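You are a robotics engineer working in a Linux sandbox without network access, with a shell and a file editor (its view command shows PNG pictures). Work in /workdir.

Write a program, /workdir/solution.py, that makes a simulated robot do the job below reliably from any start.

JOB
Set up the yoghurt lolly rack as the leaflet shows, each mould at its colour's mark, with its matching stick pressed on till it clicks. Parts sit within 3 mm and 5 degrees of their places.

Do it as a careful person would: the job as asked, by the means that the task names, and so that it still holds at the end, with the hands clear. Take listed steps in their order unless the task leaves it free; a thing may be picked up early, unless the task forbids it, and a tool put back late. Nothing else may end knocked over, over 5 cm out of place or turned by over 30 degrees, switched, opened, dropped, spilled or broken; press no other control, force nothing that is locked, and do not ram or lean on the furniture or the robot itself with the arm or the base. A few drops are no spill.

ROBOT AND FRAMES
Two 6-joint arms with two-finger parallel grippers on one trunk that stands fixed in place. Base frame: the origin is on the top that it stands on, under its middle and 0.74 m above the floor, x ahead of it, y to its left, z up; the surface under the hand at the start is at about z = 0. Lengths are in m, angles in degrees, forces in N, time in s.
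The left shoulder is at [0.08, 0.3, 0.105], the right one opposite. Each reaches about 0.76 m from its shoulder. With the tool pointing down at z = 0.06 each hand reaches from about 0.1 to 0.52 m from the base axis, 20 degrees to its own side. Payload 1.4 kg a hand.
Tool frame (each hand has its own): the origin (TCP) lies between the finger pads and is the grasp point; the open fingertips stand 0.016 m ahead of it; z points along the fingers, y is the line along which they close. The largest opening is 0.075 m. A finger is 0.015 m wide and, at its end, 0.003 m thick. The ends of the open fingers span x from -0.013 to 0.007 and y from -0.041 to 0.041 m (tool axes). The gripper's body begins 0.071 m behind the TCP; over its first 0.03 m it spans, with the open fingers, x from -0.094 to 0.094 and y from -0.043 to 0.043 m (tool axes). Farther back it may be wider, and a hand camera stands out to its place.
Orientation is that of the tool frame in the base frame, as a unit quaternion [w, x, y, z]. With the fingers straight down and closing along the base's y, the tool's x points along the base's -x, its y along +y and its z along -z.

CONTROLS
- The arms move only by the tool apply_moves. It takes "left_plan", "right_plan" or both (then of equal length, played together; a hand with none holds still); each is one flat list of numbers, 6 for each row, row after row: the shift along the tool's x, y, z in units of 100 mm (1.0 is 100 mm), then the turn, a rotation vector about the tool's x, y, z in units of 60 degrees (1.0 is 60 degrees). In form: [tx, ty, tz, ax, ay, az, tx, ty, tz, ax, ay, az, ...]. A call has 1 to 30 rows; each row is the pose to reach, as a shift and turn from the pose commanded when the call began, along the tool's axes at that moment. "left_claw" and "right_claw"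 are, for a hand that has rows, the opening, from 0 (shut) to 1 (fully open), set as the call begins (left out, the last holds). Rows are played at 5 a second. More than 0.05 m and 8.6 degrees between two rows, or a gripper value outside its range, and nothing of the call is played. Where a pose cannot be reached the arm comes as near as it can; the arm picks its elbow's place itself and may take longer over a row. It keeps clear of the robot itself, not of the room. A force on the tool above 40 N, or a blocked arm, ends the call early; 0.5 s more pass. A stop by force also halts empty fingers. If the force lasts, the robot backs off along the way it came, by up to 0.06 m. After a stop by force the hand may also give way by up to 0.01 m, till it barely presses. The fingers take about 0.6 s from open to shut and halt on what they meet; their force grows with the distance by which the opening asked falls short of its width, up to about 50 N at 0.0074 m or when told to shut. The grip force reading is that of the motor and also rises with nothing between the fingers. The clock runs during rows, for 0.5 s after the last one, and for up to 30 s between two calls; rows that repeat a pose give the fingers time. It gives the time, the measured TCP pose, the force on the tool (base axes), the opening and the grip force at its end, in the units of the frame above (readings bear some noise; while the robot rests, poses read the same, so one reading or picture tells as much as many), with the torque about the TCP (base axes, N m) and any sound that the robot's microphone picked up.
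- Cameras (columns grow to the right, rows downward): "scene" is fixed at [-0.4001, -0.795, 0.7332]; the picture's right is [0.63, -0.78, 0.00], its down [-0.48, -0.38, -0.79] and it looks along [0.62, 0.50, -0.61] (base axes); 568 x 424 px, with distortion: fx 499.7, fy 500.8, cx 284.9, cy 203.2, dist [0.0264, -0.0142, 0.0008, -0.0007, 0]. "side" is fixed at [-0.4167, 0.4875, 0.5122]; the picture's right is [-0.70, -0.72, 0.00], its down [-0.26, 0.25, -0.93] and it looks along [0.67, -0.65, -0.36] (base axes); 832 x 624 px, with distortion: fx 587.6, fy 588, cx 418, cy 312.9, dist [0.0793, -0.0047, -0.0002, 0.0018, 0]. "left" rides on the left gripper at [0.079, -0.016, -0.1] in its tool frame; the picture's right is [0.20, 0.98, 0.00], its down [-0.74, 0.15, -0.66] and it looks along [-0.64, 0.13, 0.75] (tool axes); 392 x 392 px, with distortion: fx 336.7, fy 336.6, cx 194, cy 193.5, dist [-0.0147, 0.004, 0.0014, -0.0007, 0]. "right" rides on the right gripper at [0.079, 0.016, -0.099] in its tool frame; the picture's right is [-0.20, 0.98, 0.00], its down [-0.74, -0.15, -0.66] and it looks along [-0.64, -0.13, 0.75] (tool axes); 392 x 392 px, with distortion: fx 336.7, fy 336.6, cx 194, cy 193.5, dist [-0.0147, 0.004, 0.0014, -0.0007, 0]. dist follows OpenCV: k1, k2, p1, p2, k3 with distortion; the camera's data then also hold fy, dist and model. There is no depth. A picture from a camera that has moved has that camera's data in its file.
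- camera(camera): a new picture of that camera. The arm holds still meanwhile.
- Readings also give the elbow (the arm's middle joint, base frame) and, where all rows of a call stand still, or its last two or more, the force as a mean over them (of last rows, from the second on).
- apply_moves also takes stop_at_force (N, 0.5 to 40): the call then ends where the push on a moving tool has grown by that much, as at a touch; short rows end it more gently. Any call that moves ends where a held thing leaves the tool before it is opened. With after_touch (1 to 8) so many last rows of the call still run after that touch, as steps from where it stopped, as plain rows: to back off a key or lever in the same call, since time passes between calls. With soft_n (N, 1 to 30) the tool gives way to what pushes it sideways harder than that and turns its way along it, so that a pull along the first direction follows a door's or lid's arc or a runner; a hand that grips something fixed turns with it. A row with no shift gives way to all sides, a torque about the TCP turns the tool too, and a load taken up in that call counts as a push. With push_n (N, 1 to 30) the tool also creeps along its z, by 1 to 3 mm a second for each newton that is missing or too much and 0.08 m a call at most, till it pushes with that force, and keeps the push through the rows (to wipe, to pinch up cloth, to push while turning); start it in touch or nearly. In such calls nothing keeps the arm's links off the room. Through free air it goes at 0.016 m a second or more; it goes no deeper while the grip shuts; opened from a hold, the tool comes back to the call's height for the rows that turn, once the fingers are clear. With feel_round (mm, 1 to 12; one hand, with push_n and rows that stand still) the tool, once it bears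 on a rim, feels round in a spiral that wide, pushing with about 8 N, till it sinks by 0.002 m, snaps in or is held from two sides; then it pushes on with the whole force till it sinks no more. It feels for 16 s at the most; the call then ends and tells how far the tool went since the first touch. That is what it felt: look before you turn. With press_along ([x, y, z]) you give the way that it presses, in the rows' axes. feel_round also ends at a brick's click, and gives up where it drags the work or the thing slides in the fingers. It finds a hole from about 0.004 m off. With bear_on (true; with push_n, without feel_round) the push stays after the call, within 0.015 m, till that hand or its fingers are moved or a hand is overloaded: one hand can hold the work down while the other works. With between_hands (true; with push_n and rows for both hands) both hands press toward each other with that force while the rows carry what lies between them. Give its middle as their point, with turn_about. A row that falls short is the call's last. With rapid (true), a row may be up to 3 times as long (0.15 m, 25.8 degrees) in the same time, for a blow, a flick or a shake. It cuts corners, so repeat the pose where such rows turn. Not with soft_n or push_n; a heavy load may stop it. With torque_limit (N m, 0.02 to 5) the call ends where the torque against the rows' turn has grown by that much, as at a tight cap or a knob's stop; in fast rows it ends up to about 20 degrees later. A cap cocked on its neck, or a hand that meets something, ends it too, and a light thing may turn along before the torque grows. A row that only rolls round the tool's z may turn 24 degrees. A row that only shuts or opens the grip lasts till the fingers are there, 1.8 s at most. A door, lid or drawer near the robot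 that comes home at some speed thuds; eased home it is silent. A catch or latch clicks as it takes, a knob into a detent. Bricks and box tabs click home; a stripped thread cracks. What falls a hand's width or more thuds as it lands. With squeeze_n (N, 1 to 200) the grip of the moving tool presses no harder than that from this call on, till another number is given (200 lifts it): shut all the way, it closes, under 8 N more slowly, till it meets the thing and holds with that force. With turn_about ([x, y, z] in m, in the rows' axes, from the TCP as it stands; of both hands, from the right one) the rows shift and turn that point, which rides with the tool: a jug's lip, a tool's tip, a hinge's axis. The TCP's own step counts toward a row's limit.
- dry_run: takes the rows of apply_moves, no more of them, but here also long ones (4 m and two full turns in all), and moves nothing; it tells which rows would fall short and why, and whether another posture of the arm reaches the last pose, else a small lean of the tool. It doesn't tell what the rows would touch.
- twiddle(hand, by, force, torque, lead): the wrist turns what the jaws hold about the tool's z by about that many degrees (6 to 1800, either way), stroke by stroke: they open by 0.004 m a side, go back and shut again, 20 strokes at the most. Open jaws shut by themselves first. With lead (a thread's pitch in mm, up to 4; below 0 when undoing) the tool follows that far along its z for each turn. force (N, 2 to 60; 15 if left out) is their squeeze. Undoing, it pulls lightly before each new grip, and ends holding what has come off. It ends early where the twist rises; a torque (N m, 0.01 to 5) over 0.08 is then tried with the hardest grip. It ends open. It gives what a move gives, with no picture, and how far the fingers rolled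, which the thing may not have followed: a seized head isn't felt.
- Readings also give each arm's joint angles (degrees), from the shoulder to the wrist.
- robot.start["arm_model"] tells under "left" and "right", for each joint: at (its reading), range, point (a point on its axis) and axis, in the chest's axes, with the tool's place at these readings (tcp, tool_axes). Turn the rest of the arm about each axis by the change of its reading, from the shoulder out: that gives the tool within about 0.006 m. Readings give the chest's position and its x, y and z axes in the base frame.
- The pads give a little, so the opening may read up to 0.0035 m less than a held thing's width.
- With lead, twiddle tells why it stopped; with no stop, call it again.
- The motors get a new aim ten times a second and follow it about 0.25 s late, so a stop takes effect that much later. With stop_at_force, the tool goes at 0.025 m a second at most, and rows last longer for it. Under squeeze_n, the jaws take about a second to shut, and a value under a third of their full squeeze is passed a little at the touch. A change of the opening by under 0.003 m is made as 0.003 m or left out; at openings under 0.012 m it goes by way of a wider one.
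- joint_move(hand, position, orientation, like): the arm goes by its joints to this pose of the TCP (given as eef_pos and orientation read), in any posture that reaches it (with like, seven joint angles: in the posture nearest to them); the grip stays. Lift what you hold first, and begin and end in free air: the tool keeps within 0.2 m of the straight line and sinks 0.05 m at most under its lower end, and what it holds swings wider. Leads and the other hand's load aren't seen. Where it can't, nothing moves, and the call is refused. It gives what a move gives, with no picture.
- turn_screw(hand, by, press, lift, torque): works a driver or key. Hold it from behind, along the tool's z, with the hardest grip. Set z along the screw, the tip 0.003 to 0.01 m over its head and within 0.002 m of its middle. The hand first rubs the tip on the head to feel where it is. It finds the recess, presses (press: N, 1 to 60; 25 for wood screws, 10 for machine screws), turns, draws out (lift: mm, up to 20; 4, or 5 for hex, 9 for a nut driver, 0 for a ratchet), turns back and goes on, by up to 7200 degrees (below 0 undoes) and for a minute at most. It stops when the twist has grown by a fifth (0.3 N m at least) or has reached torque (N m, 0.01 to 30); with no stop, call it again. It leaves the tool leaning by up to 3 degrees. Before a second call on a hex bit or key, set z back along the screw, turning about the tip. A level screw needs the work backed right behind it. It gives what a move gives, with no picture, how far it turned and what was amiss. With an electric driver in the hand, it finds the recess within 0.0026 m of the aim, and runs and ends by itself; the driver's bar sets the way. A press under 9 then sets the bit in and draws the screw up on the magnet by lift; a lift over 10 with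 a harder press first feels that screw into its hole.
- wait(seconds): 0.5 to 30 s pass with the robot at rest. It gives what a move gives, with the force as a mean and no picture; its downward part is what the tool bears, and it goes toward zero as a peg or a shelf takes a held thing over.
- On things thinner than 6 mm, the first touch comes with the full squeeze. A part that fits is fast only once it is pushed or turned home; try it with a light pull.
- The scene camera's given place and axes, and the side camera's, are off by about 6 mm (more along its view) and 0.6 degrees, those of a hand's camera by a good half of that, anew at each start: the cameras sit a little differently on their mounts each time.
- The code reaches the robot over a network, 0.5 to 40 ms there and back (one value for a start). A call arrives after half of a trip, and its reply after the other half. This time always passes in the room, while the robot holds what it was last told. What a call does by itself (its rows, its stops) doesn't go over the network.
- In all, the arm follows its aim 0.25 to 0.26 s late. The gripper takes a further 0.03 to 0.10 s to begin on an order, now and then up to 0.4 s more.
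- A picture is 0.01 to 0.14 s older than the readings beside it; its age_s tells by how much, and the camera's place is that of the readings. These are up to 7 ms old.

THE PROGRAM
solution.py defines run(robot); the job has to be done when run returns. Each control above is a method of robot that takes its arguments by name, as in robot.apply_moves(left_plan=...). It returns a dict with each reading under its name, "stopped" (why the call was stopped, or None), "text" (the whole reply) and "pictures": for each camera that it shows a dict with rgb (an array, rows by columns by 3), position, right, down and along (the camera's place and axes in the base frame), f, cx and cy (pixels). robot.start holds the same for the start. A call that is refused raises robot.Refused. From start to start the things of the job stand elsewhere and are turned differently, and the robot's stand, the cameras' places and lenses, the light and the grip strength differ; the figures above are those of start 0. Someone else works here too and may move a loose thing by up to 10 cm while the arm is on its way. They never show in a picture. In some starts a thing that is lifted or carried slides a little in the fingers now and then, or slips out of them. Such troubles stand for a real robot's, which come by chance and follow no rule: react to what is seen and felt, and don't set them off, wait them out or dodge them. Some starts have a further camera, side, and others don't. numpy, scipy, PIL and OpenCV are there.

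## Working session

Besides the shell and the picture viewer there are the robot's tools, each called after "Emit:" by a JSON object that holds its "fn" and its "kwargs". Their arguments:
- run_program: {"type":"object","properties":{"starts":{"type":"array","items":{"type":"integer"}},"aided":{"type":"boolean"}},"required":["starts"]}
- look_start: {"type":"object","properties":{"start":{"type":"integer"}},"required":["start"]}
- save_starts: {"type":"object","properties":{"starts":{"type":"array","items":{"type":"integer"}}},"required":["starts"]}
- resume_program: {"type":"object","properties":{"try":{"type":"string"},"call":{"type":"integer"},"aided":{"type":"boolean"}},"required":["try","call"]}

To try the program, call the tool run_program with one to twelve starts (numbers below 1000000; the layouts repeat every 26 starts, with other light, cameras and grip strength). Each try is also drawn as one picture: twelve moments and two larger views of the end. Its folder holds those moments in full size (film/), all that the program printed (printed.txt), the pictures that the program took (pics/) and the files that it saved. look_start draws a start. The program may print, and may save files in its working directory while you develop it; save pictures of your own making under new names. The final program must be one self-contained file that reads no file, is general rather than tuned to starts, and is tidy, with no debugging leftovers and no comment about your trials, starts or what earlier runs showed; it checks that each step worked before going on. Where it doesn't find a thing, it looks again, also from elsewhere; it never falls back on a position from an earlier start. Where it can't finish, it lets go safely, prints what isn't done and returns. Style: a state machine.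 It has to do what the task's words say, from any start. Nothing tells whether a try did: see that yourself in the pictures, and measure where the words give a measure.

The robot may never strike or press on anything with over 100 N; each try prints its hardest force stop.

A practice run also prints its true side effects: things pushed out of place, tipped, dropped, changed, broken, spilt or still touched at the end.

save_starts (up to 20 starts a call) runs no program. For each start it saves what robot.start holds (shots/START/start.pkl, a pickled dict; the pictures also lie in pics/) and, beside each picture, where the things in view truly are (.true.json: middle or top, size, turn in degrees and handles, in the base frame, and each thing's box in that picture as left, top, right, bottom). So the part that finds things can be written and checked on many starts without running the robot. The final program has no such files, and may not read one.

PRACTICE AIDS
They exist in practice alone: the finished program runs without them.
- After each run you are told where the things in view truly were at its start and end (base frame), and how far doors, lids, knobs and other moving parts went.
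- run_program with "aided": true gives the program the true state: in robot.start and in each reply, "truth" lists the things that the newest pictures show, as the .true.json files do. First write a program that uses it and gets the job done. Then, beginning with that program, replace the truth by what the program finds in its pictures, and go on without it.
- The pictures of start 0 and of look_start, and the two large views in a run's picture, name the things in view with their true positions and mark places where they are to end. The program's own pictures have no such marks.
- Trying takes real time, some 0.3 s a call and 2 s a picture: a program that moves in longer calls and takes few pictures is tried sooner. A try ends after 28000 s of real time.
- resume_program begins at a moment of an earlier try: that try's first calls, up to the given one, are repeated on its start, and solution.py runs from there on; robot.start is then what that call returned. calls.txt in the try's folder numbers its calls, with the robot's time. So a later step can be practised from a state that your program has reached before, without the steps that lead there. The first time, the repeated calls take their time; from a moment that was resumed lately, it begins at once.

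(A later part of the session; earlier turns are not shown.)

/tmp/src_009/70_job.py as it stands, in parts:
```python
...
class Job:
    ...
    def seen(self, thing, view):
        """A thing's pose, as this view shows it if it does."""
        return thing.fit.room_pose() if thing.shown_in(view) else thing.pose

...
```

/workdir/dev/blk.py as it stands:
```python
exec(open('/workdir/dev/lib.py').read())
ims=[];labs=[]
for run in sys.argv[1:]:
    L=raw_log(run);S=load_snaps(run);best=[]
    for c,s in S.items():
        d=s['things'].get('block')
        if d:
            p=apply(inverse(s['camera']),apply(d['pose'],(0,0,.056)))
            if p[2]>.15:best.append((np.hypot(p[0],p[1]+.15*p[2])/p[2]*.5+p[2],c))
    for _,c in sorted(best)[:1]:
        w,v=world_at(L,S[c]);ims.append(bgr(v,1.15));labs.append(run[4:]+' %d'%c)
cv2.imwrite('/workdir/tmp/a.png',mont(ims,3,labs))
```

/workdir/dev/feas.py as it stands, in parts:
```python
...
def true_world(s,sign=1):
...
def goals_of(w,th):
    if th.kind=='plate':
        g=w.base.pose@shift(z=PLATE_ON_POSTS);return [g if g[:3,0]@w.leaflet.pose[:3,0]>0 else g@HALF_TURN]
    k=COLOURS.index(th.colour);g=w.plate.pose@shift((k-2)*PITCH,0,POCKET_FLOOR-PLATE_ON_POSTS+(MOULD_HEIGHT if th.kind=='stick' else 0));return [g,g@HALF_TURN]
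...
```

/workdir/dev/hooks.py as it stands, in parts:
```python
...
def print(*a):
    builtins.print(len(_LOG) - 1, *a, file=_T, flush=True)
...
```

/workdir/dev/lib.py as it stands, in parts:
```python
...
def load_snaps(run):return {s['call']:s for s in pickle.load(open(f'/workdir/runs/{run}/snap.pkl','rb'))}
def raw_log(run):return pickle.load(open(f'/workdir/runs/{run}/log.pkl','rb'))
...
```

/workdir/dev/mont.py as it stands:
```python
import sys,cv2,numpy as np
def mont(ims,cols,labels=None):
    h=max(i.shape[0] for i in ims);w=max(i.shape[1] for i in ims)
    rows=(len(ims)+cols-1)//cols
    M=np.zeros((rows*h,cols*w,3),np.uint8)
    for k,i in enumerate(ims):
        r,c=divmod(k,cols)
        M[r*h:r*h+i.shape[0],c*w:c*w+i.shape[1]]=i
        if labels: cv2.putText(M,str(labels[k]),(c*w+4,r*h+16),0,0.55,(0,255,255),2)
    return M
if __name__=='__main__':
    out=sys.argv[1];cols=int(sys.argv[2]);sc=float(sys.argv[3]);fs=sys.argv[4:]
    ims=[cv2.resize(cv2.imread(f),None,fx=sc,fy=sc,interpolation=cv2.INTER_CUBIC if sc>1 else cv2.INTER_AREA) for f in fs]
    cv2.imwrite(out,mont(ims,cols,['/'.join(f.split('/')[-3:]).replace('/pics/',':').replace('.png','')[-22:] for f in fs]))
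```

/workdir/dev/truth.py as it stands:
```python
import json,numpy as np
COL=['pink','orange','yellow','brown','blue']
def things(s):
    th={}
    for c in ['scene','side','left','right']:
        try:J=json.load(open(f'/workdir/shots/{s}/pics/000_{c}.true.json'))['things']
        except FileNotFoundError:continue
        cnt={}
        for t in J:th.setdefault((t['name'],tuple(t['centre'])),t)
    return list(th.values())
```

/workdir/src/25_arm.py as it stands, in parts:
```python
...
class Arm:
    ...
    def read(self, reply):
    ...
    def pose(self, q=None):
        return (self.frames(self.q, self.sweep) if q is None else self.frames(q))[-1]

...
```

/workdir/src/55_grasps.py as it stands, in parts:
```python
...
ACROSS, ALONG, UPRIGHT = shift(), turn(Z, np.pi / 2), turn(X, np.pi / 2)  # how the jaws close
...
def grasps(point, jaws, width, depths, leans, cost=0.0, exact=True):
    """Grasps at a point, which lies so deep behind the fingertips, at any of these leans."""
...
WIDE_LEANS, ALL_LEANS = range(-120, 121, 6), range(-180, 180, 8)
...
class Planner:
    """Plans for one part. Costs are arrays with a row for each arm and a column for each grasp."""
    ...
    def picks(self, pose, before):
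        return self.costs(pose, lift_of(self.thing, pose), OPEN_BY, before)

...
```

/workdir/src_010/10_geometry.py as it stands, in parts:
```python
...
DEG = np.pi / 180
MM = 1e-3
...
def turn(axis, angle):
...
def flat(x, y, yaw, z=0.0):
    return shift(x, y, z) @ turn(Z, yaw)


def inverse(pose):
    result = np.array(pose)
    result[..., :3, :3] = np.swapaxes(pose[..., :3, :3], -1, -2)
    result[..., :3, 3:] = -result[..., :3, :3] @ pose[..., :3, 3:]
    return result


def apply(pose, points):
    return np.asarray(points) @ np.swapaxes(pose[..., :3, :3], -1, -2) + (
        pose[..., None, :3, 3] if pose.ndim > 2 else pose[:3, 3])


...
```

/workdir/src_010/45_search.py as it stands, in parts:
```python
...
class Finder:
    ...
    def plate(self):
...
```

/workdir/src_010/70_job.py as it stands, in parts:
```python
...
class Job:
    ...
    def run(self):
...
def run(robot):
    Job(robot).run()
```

View /workdir/tmp/a.png

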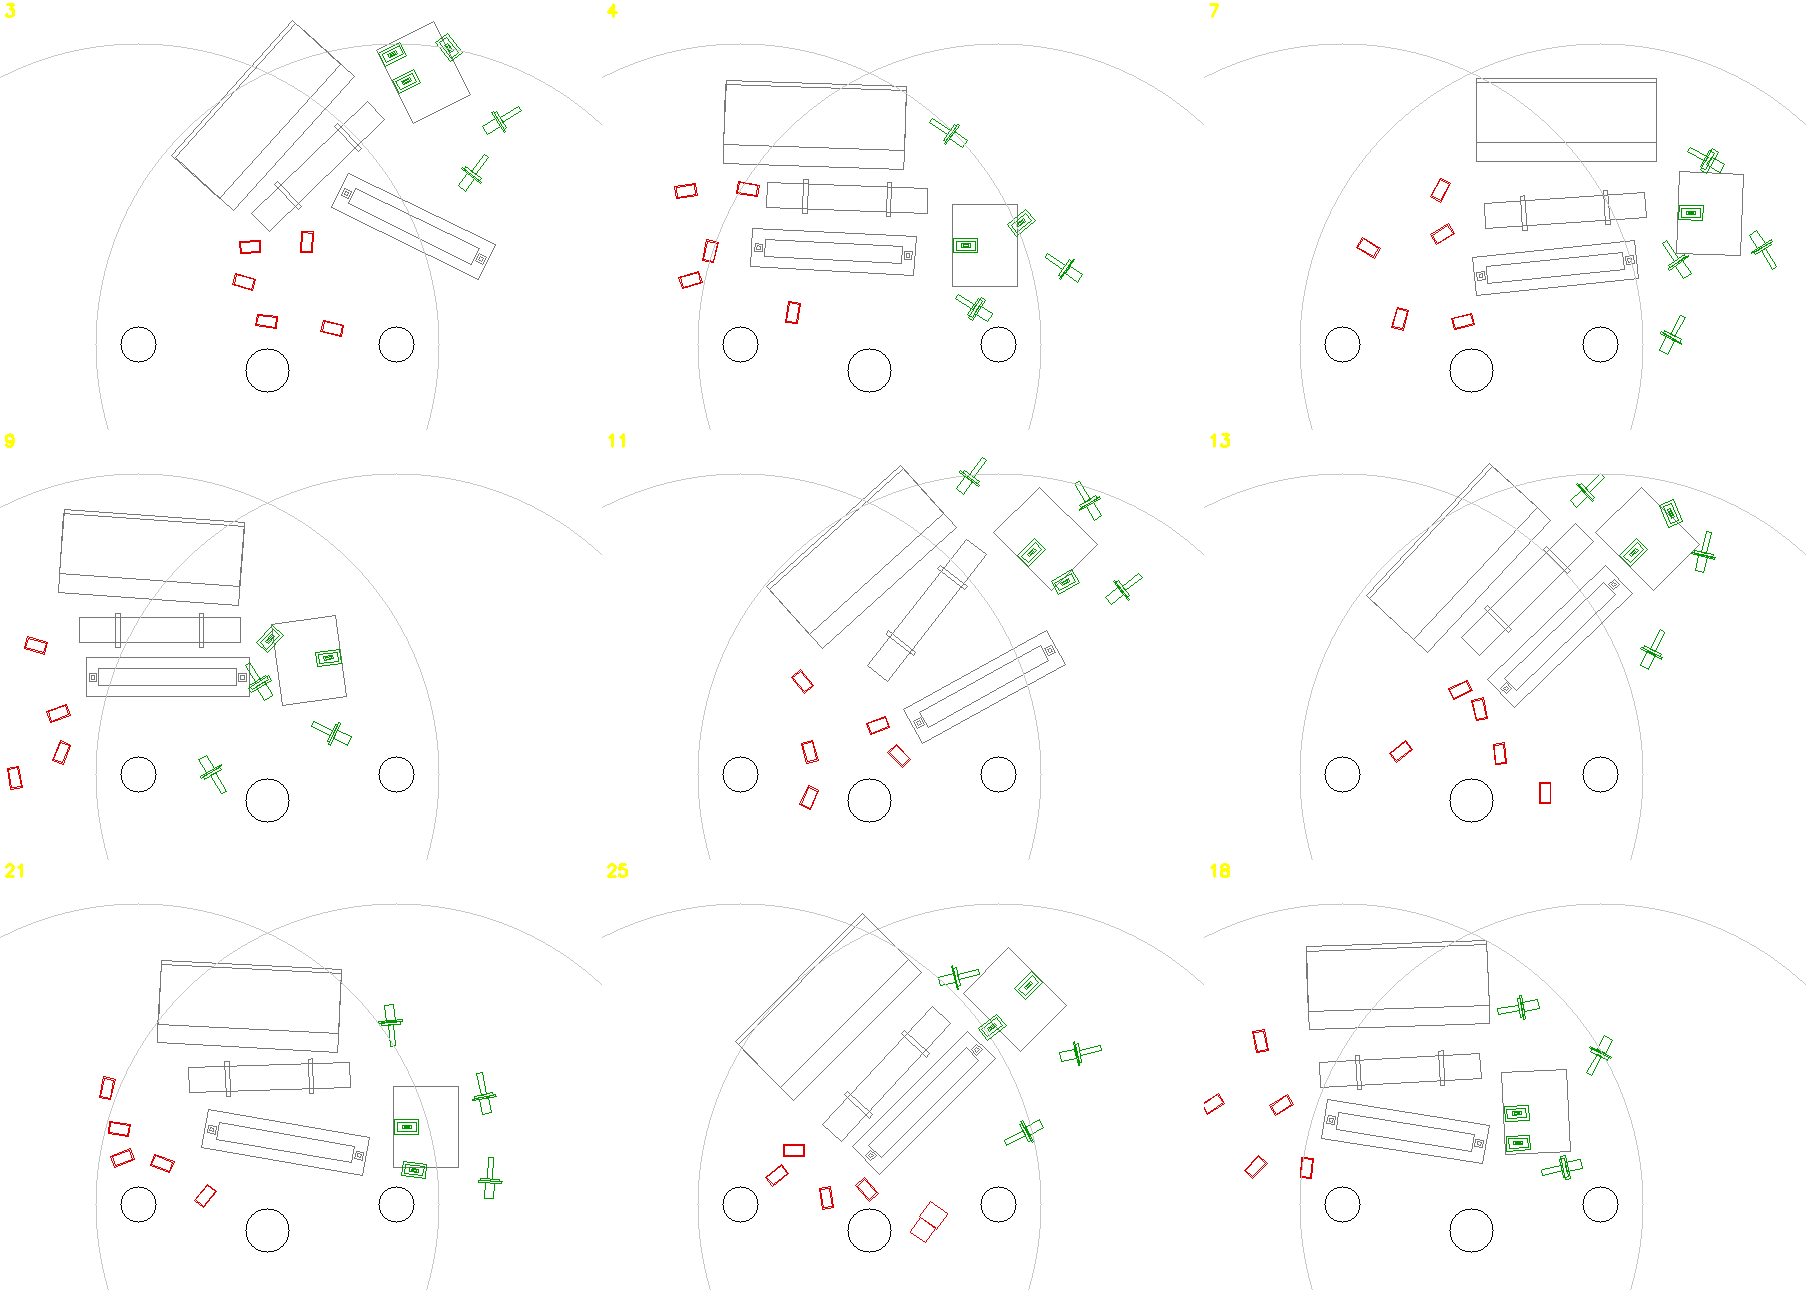

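```bash
cd /workdir && python dev/blk.py 010_start1 010_start2 010_start4 010_start5 && python -c "
import cv2;print(cv2.imread('/workdir/tmp/a.png').shape)"
```

```text
(902, 1353, 3)
```

View /workdir/tmp/a.png

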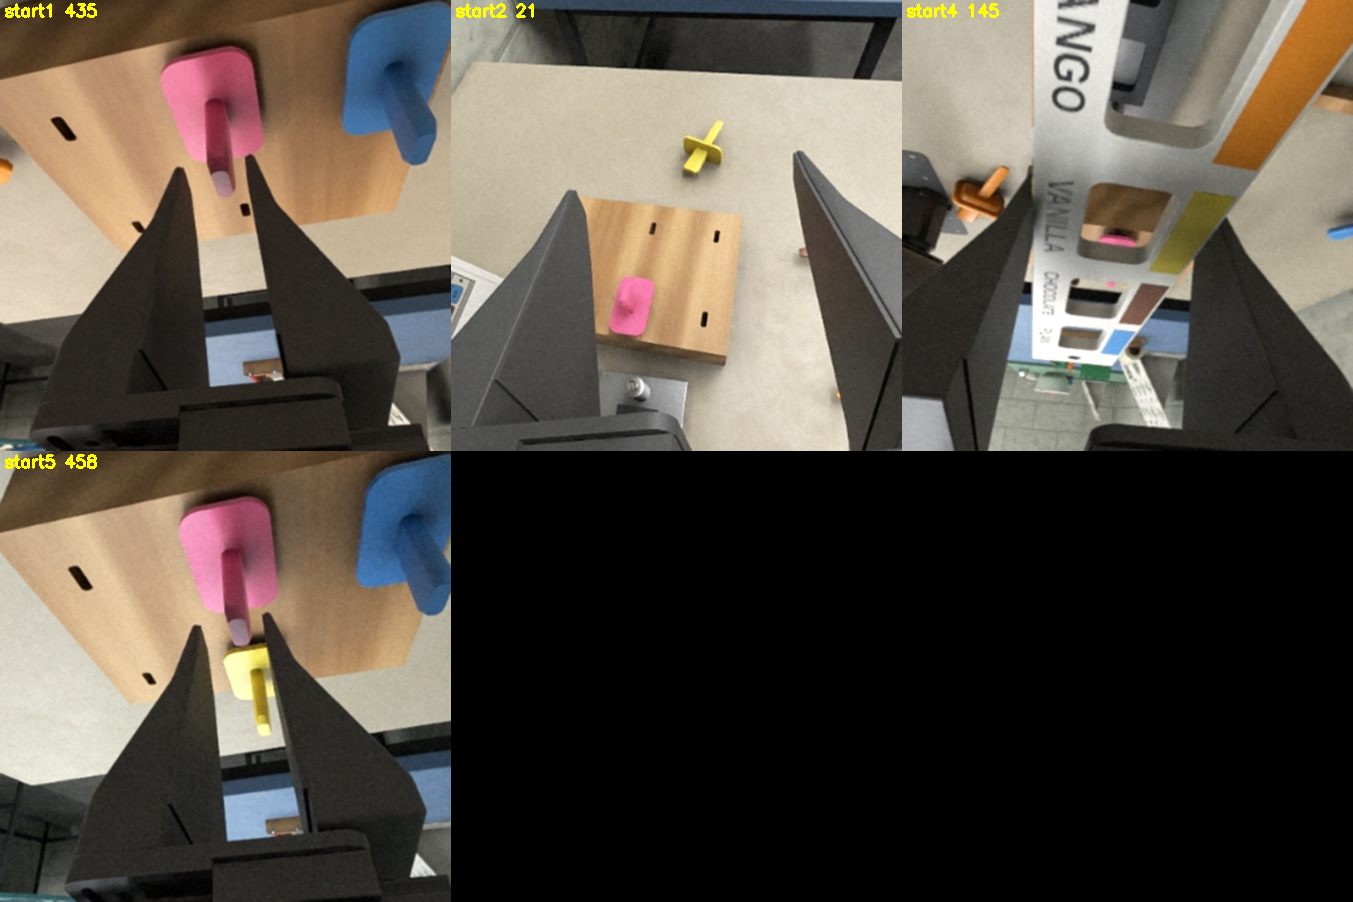

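```bash
cd /workdir && cat > tmp/q.py <<'E'
exec(open('/workdir/dev/lib.py').read())
for s in range(26):
    T=true_things(s);b=[t for t in T if t['name']=='stick block']
    if not b:print(s,'no block');continue
    b=b[0];B=inverse(flat(*b['centre'][:2],b['yaw']*DEG))
    print(s,[(*np.round(apply(B,t['centre'])*1000).astype(int).tolist(),int((t['yaw']-b['yaw']+90)%180-90)) for t in T if t['name']=='lolly stick' and t['tilt']<20])
L=raw_log('010_start4');seen=set()
for i,(n,k,r) in enumerate(L[:100]):
    for t in r.get('truth',[]):
        key=(tuple(t['centre']),t['yaw'],t['tilt'])
        if t['name']=='lolly stick' and key not in seen:seen.add(key);print(i,r.get('time_s'),key)
E
python tmp/q.py
```

```text
0 [(-45, 0, 55, 0), (-45, 70, 55, 0)]
1 [(-45, 0, 55, 0), (-45, 70, 55, 0)]
2 [(-45, -1, 55, 0), (-42, 101, 54, -66)]
3 [(-45, -1, 55, 0), (78, 24, 54, -80), (-45, 70, 55, 0)]
4 [(-45, 0, 55, 0), (84, 53, 53, 40)]
5 [(-44, -1, 55, 0), (45, 0, 55, 0), (-44, 69, 55, 0)]
6 [(-45, 0, 55, 0), (45, 0, 55, 0), (5, 101, 54, 41)]
7 [(-45, 0, 55, 0)]
8 [(-45, 0, 55, 0), (-80, 79, 54, 79)]
9 [(45, 0, 55, 0), (-83, 62, 54, 39)]
10 [(-45, -70, 55, 0)]
11 [(-45, 0, 55, 0), (-39, -104, 53, -15)]
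12 [(-46, 0, 55, 0), (82, -31, 54, -44)]
13 [(-45, 0, 55, 0), (81, 3, 54, 68)]
14 [(-45, 0, 55, 0), (-85, 67, 53, 53)]
15 [(-45, 0, 55, 0), (-45, -70, 55, 0), (45, -70, 55, 0)]
16 [(-45, 1, 55, 0), (-11, -103, 53, 20)]
17 [(-45, 0, 55, 0), (-30, -100, 54, -14), (83, 49, 54, -37)]
18 [(-45, -1, 55, 0), (-45, -70, 55, 0)]
19 [(-45, -70, 55, 0)]
20 [(-44, 0, 55, 0), (-12, 102, 54, -78)]
21 [(-45, 0, 55, 0), (-28, -100, 54, -7)]
22 [(-45, 0, 55, 0), (-45, -70, 55, 0), (45, 1, 55, 0)]
23 [(-46, 0, 55, 0), (44, 1, 55, 0), (-80, 70, 54, -44)]
24 [(-46, -70, 55, 0), (45, 0, 55, 0)]
25 [(-83, -8, 54, -7), (45, 0, 55, 0)]
0 0.0 ((0.29, -0.225, 0.055), -90.0, 0)
0 0.0 ((0.147, -0.243, 0.014), -33.0, 74)
0 0.0 ((0.343, -0.354, 0.053), -50.0, 6)
0 0.0 ((0.24, -0.452, 0.018), -34.0, 90)
0 0.0 ((0.554, -0.184, 0.018), -35.0, 90)
```

```bash
cd /workdir && cat > dev/skew.py <<'E'
exec(open('/workdir/dev/feas.py').read().split("if __name__")[0])
cases=[(3,.74,-.29),(3,.75,-.42),(4,.14,-.25),(7,.49,-.55),(9,.27,.02),(11,.75,-.24),(11,.69,-.51),(13,.72,-.27),(13,.67,-.46),(21,.14,-.34),(25,.59,-.2),(25,-.02,-.11)]
PTS={'stick':[('hX',(0,0,24),ACROSS,8),('hX2',(0,0,33),ACROSS,8),('hL',(0,0,24),ALONG,21),('hL2',(0,0,33),ALONG,21),('cL',(0,0,1.8),ALONG,55.6),('cX',(0,0,1.8),ACROSS,34),('sL',(0,0,-22),ALONG,12),('sL2',(0,0,-45),ALONG,12),('u',(20,0,-1.4),UPRIGHT,10),('u',(-20,0,-1.4),UPRIGHT,10)],
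 'mould':[('tX',(0,0,76),ACROSS,27),('tL',(0,0,76),ALONG,48),('mL',(0,0,50),ALONG,44),('bL',(0,0,15),ALONG,40),('w',(23,0,78),ALONG,3),('w',(-23,0,78),ALONG,3)]}
rng=np.random.default_rng(0)
for sign in(1,-1):
  for s,x,y in cases:
    w=true_world(s,sign);th=min(w.moulds+w.sticks,key=lambda t:np.linalg.norm(t.pose[:2,3]-(x,y)))
    if sign<0 and th.pose[2,2]>.9:continue
    w.plate.place.pose=goals_of(w,w.plate)[0]
    for m in w.moulds:
        if m is not th and th.kind=='stick':m.place.pose=goals_of(w,m)[0]
    out=[]
    for name,p,j,wd in PTS[th.kind]:
        G=grasps(p,j,wd,[7,3],ALL_LEANS);G=G[rng.integers(len(G),size=5000)];sk=rng.uniform(-1,1,(len(G),2))*45*rng.random((len(G),1))**.5
        G['pose']=G['pose']@turn(X,sk[:,0]*DEG)@turn(Z,sk[:,1]*DEG);G['width']=(wd+4)*MM
        P=Planner(w,th);P.grasps=G;P.none=np.full((2,len(G)),np.inf);c=P.picks(th.pose,np.zeros((2,len(G))))
        a,i=np.nonzero(np.isfinite(c))
        if len(i):k=np.hypot(*sk[i].T).argmin();out.append(f"{name}:{'LR'[a[k]]}{len(i)}({sk[i[k],0]:.0f},{sk[i[k],1]:.0f})")
    print(s,sign,th.kind,th.pose[:3,3].round(2),' '.join(out),flush=True)
E
python dev/skew.py
```

```text
3 1 stick [ 0.74 -0.29  0.06] hX:R1(-24,-8) hX2:R4(-15,-14) hL:R2(-2,33) hL2:R10(13,14)
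3 1 stick [ 0.75 -0.42  0.06] hX2:R9(7,-23)
4 1 stick [ 0.14 -0.25  0.02] cL:L1(6,30) u:L114(5,0)
7 1 stick [ 0.49 -0.55  0.02] sL:R44(4,1) sL2:R105(4,-0) u:R6(2,-9)
9 1 stick [0.27 0.02 0.02] hL:L5(-9,4) hL2:L2(-0,6) cL:R4(-1,-33) u:R2(-3,-13)
11 1 stick [ 0.75 -0.24  0.02] hL2:R2(-35,25)
11 1 stick [ 0.69 -0.51  0.02] 
13 1 stick [ 0.72 -0.27  0.02] hL:R9(-15,0) hL2:R21(-10,-5) cL:R4(-20,-6) sL2:R1(-23,26)
13 1 stick [ 0.67 -0.46  0.06] hX:R22(0,-1) hX2:R42(1,-0) hL:R4(-15,1) hL2:R8(-8,4)
21 1 stick [ 0.14 -0.34  0.06] 
25 1 stick [ 0.59 -0.2   0.02] hL:R78(8,-3) hL2:R122(10,3) cL:R13(9,-0) u:R2(11,-22) u:R4(1,9)
25 1 mould [-0.02 -0.11  0.02] tL:L119(-2,-1) mL:L118(1,-2) bL:L94(1,0)
4 -1 stick [ 0.15 -0.24  0.02] hX:L44(-9,3) hX2:L45(-7,6) hL:L9(-13,13) hL2:L6(-10,23)
7 -1 stick [ 0.49 -0.54  0.02] hL:R1(7,0) hL2:R1(3,7) u:R3(-6,-6) u:R11(1,5)
9 -1 stick [0.28 0.02 0.02] sL:L241(1,1) sL2:L496(-1,-0) u:L4(-13,7)
11 -1 stick [ 0.76 -0.24  0.02] 
11 -1 stick [ 0.7  -0.5   0.02] 
13 -1 stick [ 0.73 -0.28  0.02] cL:R1(-33,-35) sL:R10(-17,4) sL2:R23(-16,5)
25 -1 stick [ 0.59 -0.22  0.02] sL:R79(8,-3) sL2:R124(-9,5) u:R1(17,0)
25 -1 mould [ 0.05 -0.16  0.02] tL:L104(1,-0) mL:L141(-0,1) bL:R147(-1,-2)
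```

```bash
cd /workdir && cat > tmp/q.py <<'E'
exec(open('/workdir/dev/feas.py').read().split("if __name__")[0])
for run in('010_start1','010_start2','010_start4','010_start5'):
    s=int(run[9:]);S=load_snaps(run);c=sorted(S)[45];T=true_things(s)
    for n,d in S[c]['things'].items():
        if 'stick' in n and d['pose'][2,2]<.9:
            p=d['pose'];t=min([t for t in T if t['name']=='lolly stick'],key=lambda t:np.linalg.norm(p[:3,3]-t['centre']))
            print(s,n,'zdir',round(np.arctan2(p[1,2],p[0,2])/DEG),'true yaw',t['yaw'],t['tilt'],'size',t['size'],[k for k in t if k not in('name','centre','size','yaw','tilt','foot_top_z','box')])
w=true_world(4,1)
for t in w.sticks:print(round(np.arctan2(t.pose[1,2],t.pose[0,2])/DEG),t.pose[:3,3].round(2))
E
python tmp/q.py
```

```text
1 yellow stick zdir -14 true yaw 76.0 90 size [0.056, 0.035, 0.095] []
1 brown stick zdir -72 true yaw 18.0 90 size [0.056, 0.035, 0.095] []
2 yellow stick zdir 71 true yaw 161.0 90 size [0.056, 0.035, 0.095] []
2 brown stick zdir -178 true yaw -88.0 90 size [0.056, 0.035, 0.095] []
4 orange stick zdir -123 true yaw -33.0 74 size [0.056, 0.035, 0.095] []
4 brown stick zdir -124 true yaw -34.0 90 size [0.056, 0.035, 0.095] []
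4 blue stick zdir -125 true yaw -35.0 90 size [0.056, 0.035, 0.095] []
5 orange stick zdir -168 true yaw -78.0 90 size [0.056, 0.035, 0.095] []
5 brown stick zdir 19 true yaw 109.0 90 size [0.056, 0.035, 0.095] []
0 [ 0.29 -0.22  0.06]
0 [ 0.34 -0.35  0.06]
-124 [ 0.24 -0.46  0.02]
-123 [ 0.14 -0.25  0.02]
-125 [ 0.55 -0.19  0.02]
```

```bash
cd /workdir && grep -h " taken " runs/010_*/trace.txt | sed 's/.*\(mould\|stick\|plate\) taken.*gap \([-0-9.]*\) \([0-9.]*\).*/\1 \3 \2/' | sort | awk '{k=$1" "$2; a[k]=a[k]" "$3} END{for(k in a)print k":"a[k]}' | cut -c1-200; cat > tmp/q.py <<'E'
exec(open('/workdir/dev/lib.py').read())
for run in('010_start1','010_start2','010_start4','010_start5'):
    L=raw_log(run)
    for i,(n,k,r) in enumerate(L):
        if r.get('stopped') and 'left the tool' in r['stopped']:
            s='left' if 'left_plan' in k else 'right';print(run,i,len(k[s+'_plan'])//6,r[s+'_finger_gap'],r[s+'_grasp_force'],np.round(r[s+'_eef_pos'],2),r.get('heard'),L[i+1][2].get(s+'_finger_gap'))
print(r.keys())
E
python tmp/q.py
```

```text
stick 0.008: 5.9 7.0 7.1 7.1
stick 0.055600000000000004: 55.4
mould 0.027: 26.0 26.2 26.2 26.2 26.3 26.4
mould 0.047: 46.6
mould 0.026000000000000002: 25.3 25.6
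mould 0.048: 46.7 46.8 46.9 46.9 46.9 47.0 47.0 47.3
stick 0.021: 19.7 19.8 19.8 19.9 19.9 20.0 20.1 20.2 20.5 20.6 20.6 20.6 20.7 20.7 20.7 20.8
plate 0.058: 57.6 57.6 57.6 57.6 57.6 57.7 57.8 57.8 57.9 57.9 57.9
010_start1 198 30 0.0169 0.1 [ 0.45 -0.08  0.18] None 0.0613
dict_keys(['stopped', 'text', 'time_s', 'left_eef_pos', 'left_orientation', 'left_contact_force', 'left_ft_torque', 'left_finger_gap', 'left_grasp_force', 'left_joint angles', 'left_elbow', 'right_eef_pos', 'right_orientation', 'right_contact_force', 'right_ft_torque', 'right_finger_gap', 'right_grasp_force', 'right_joint angles', 'right_elbow', "right joints allow a turn about the tool's z of", 'chest position', 'chest axes', 'truth', 'pictures'])
```

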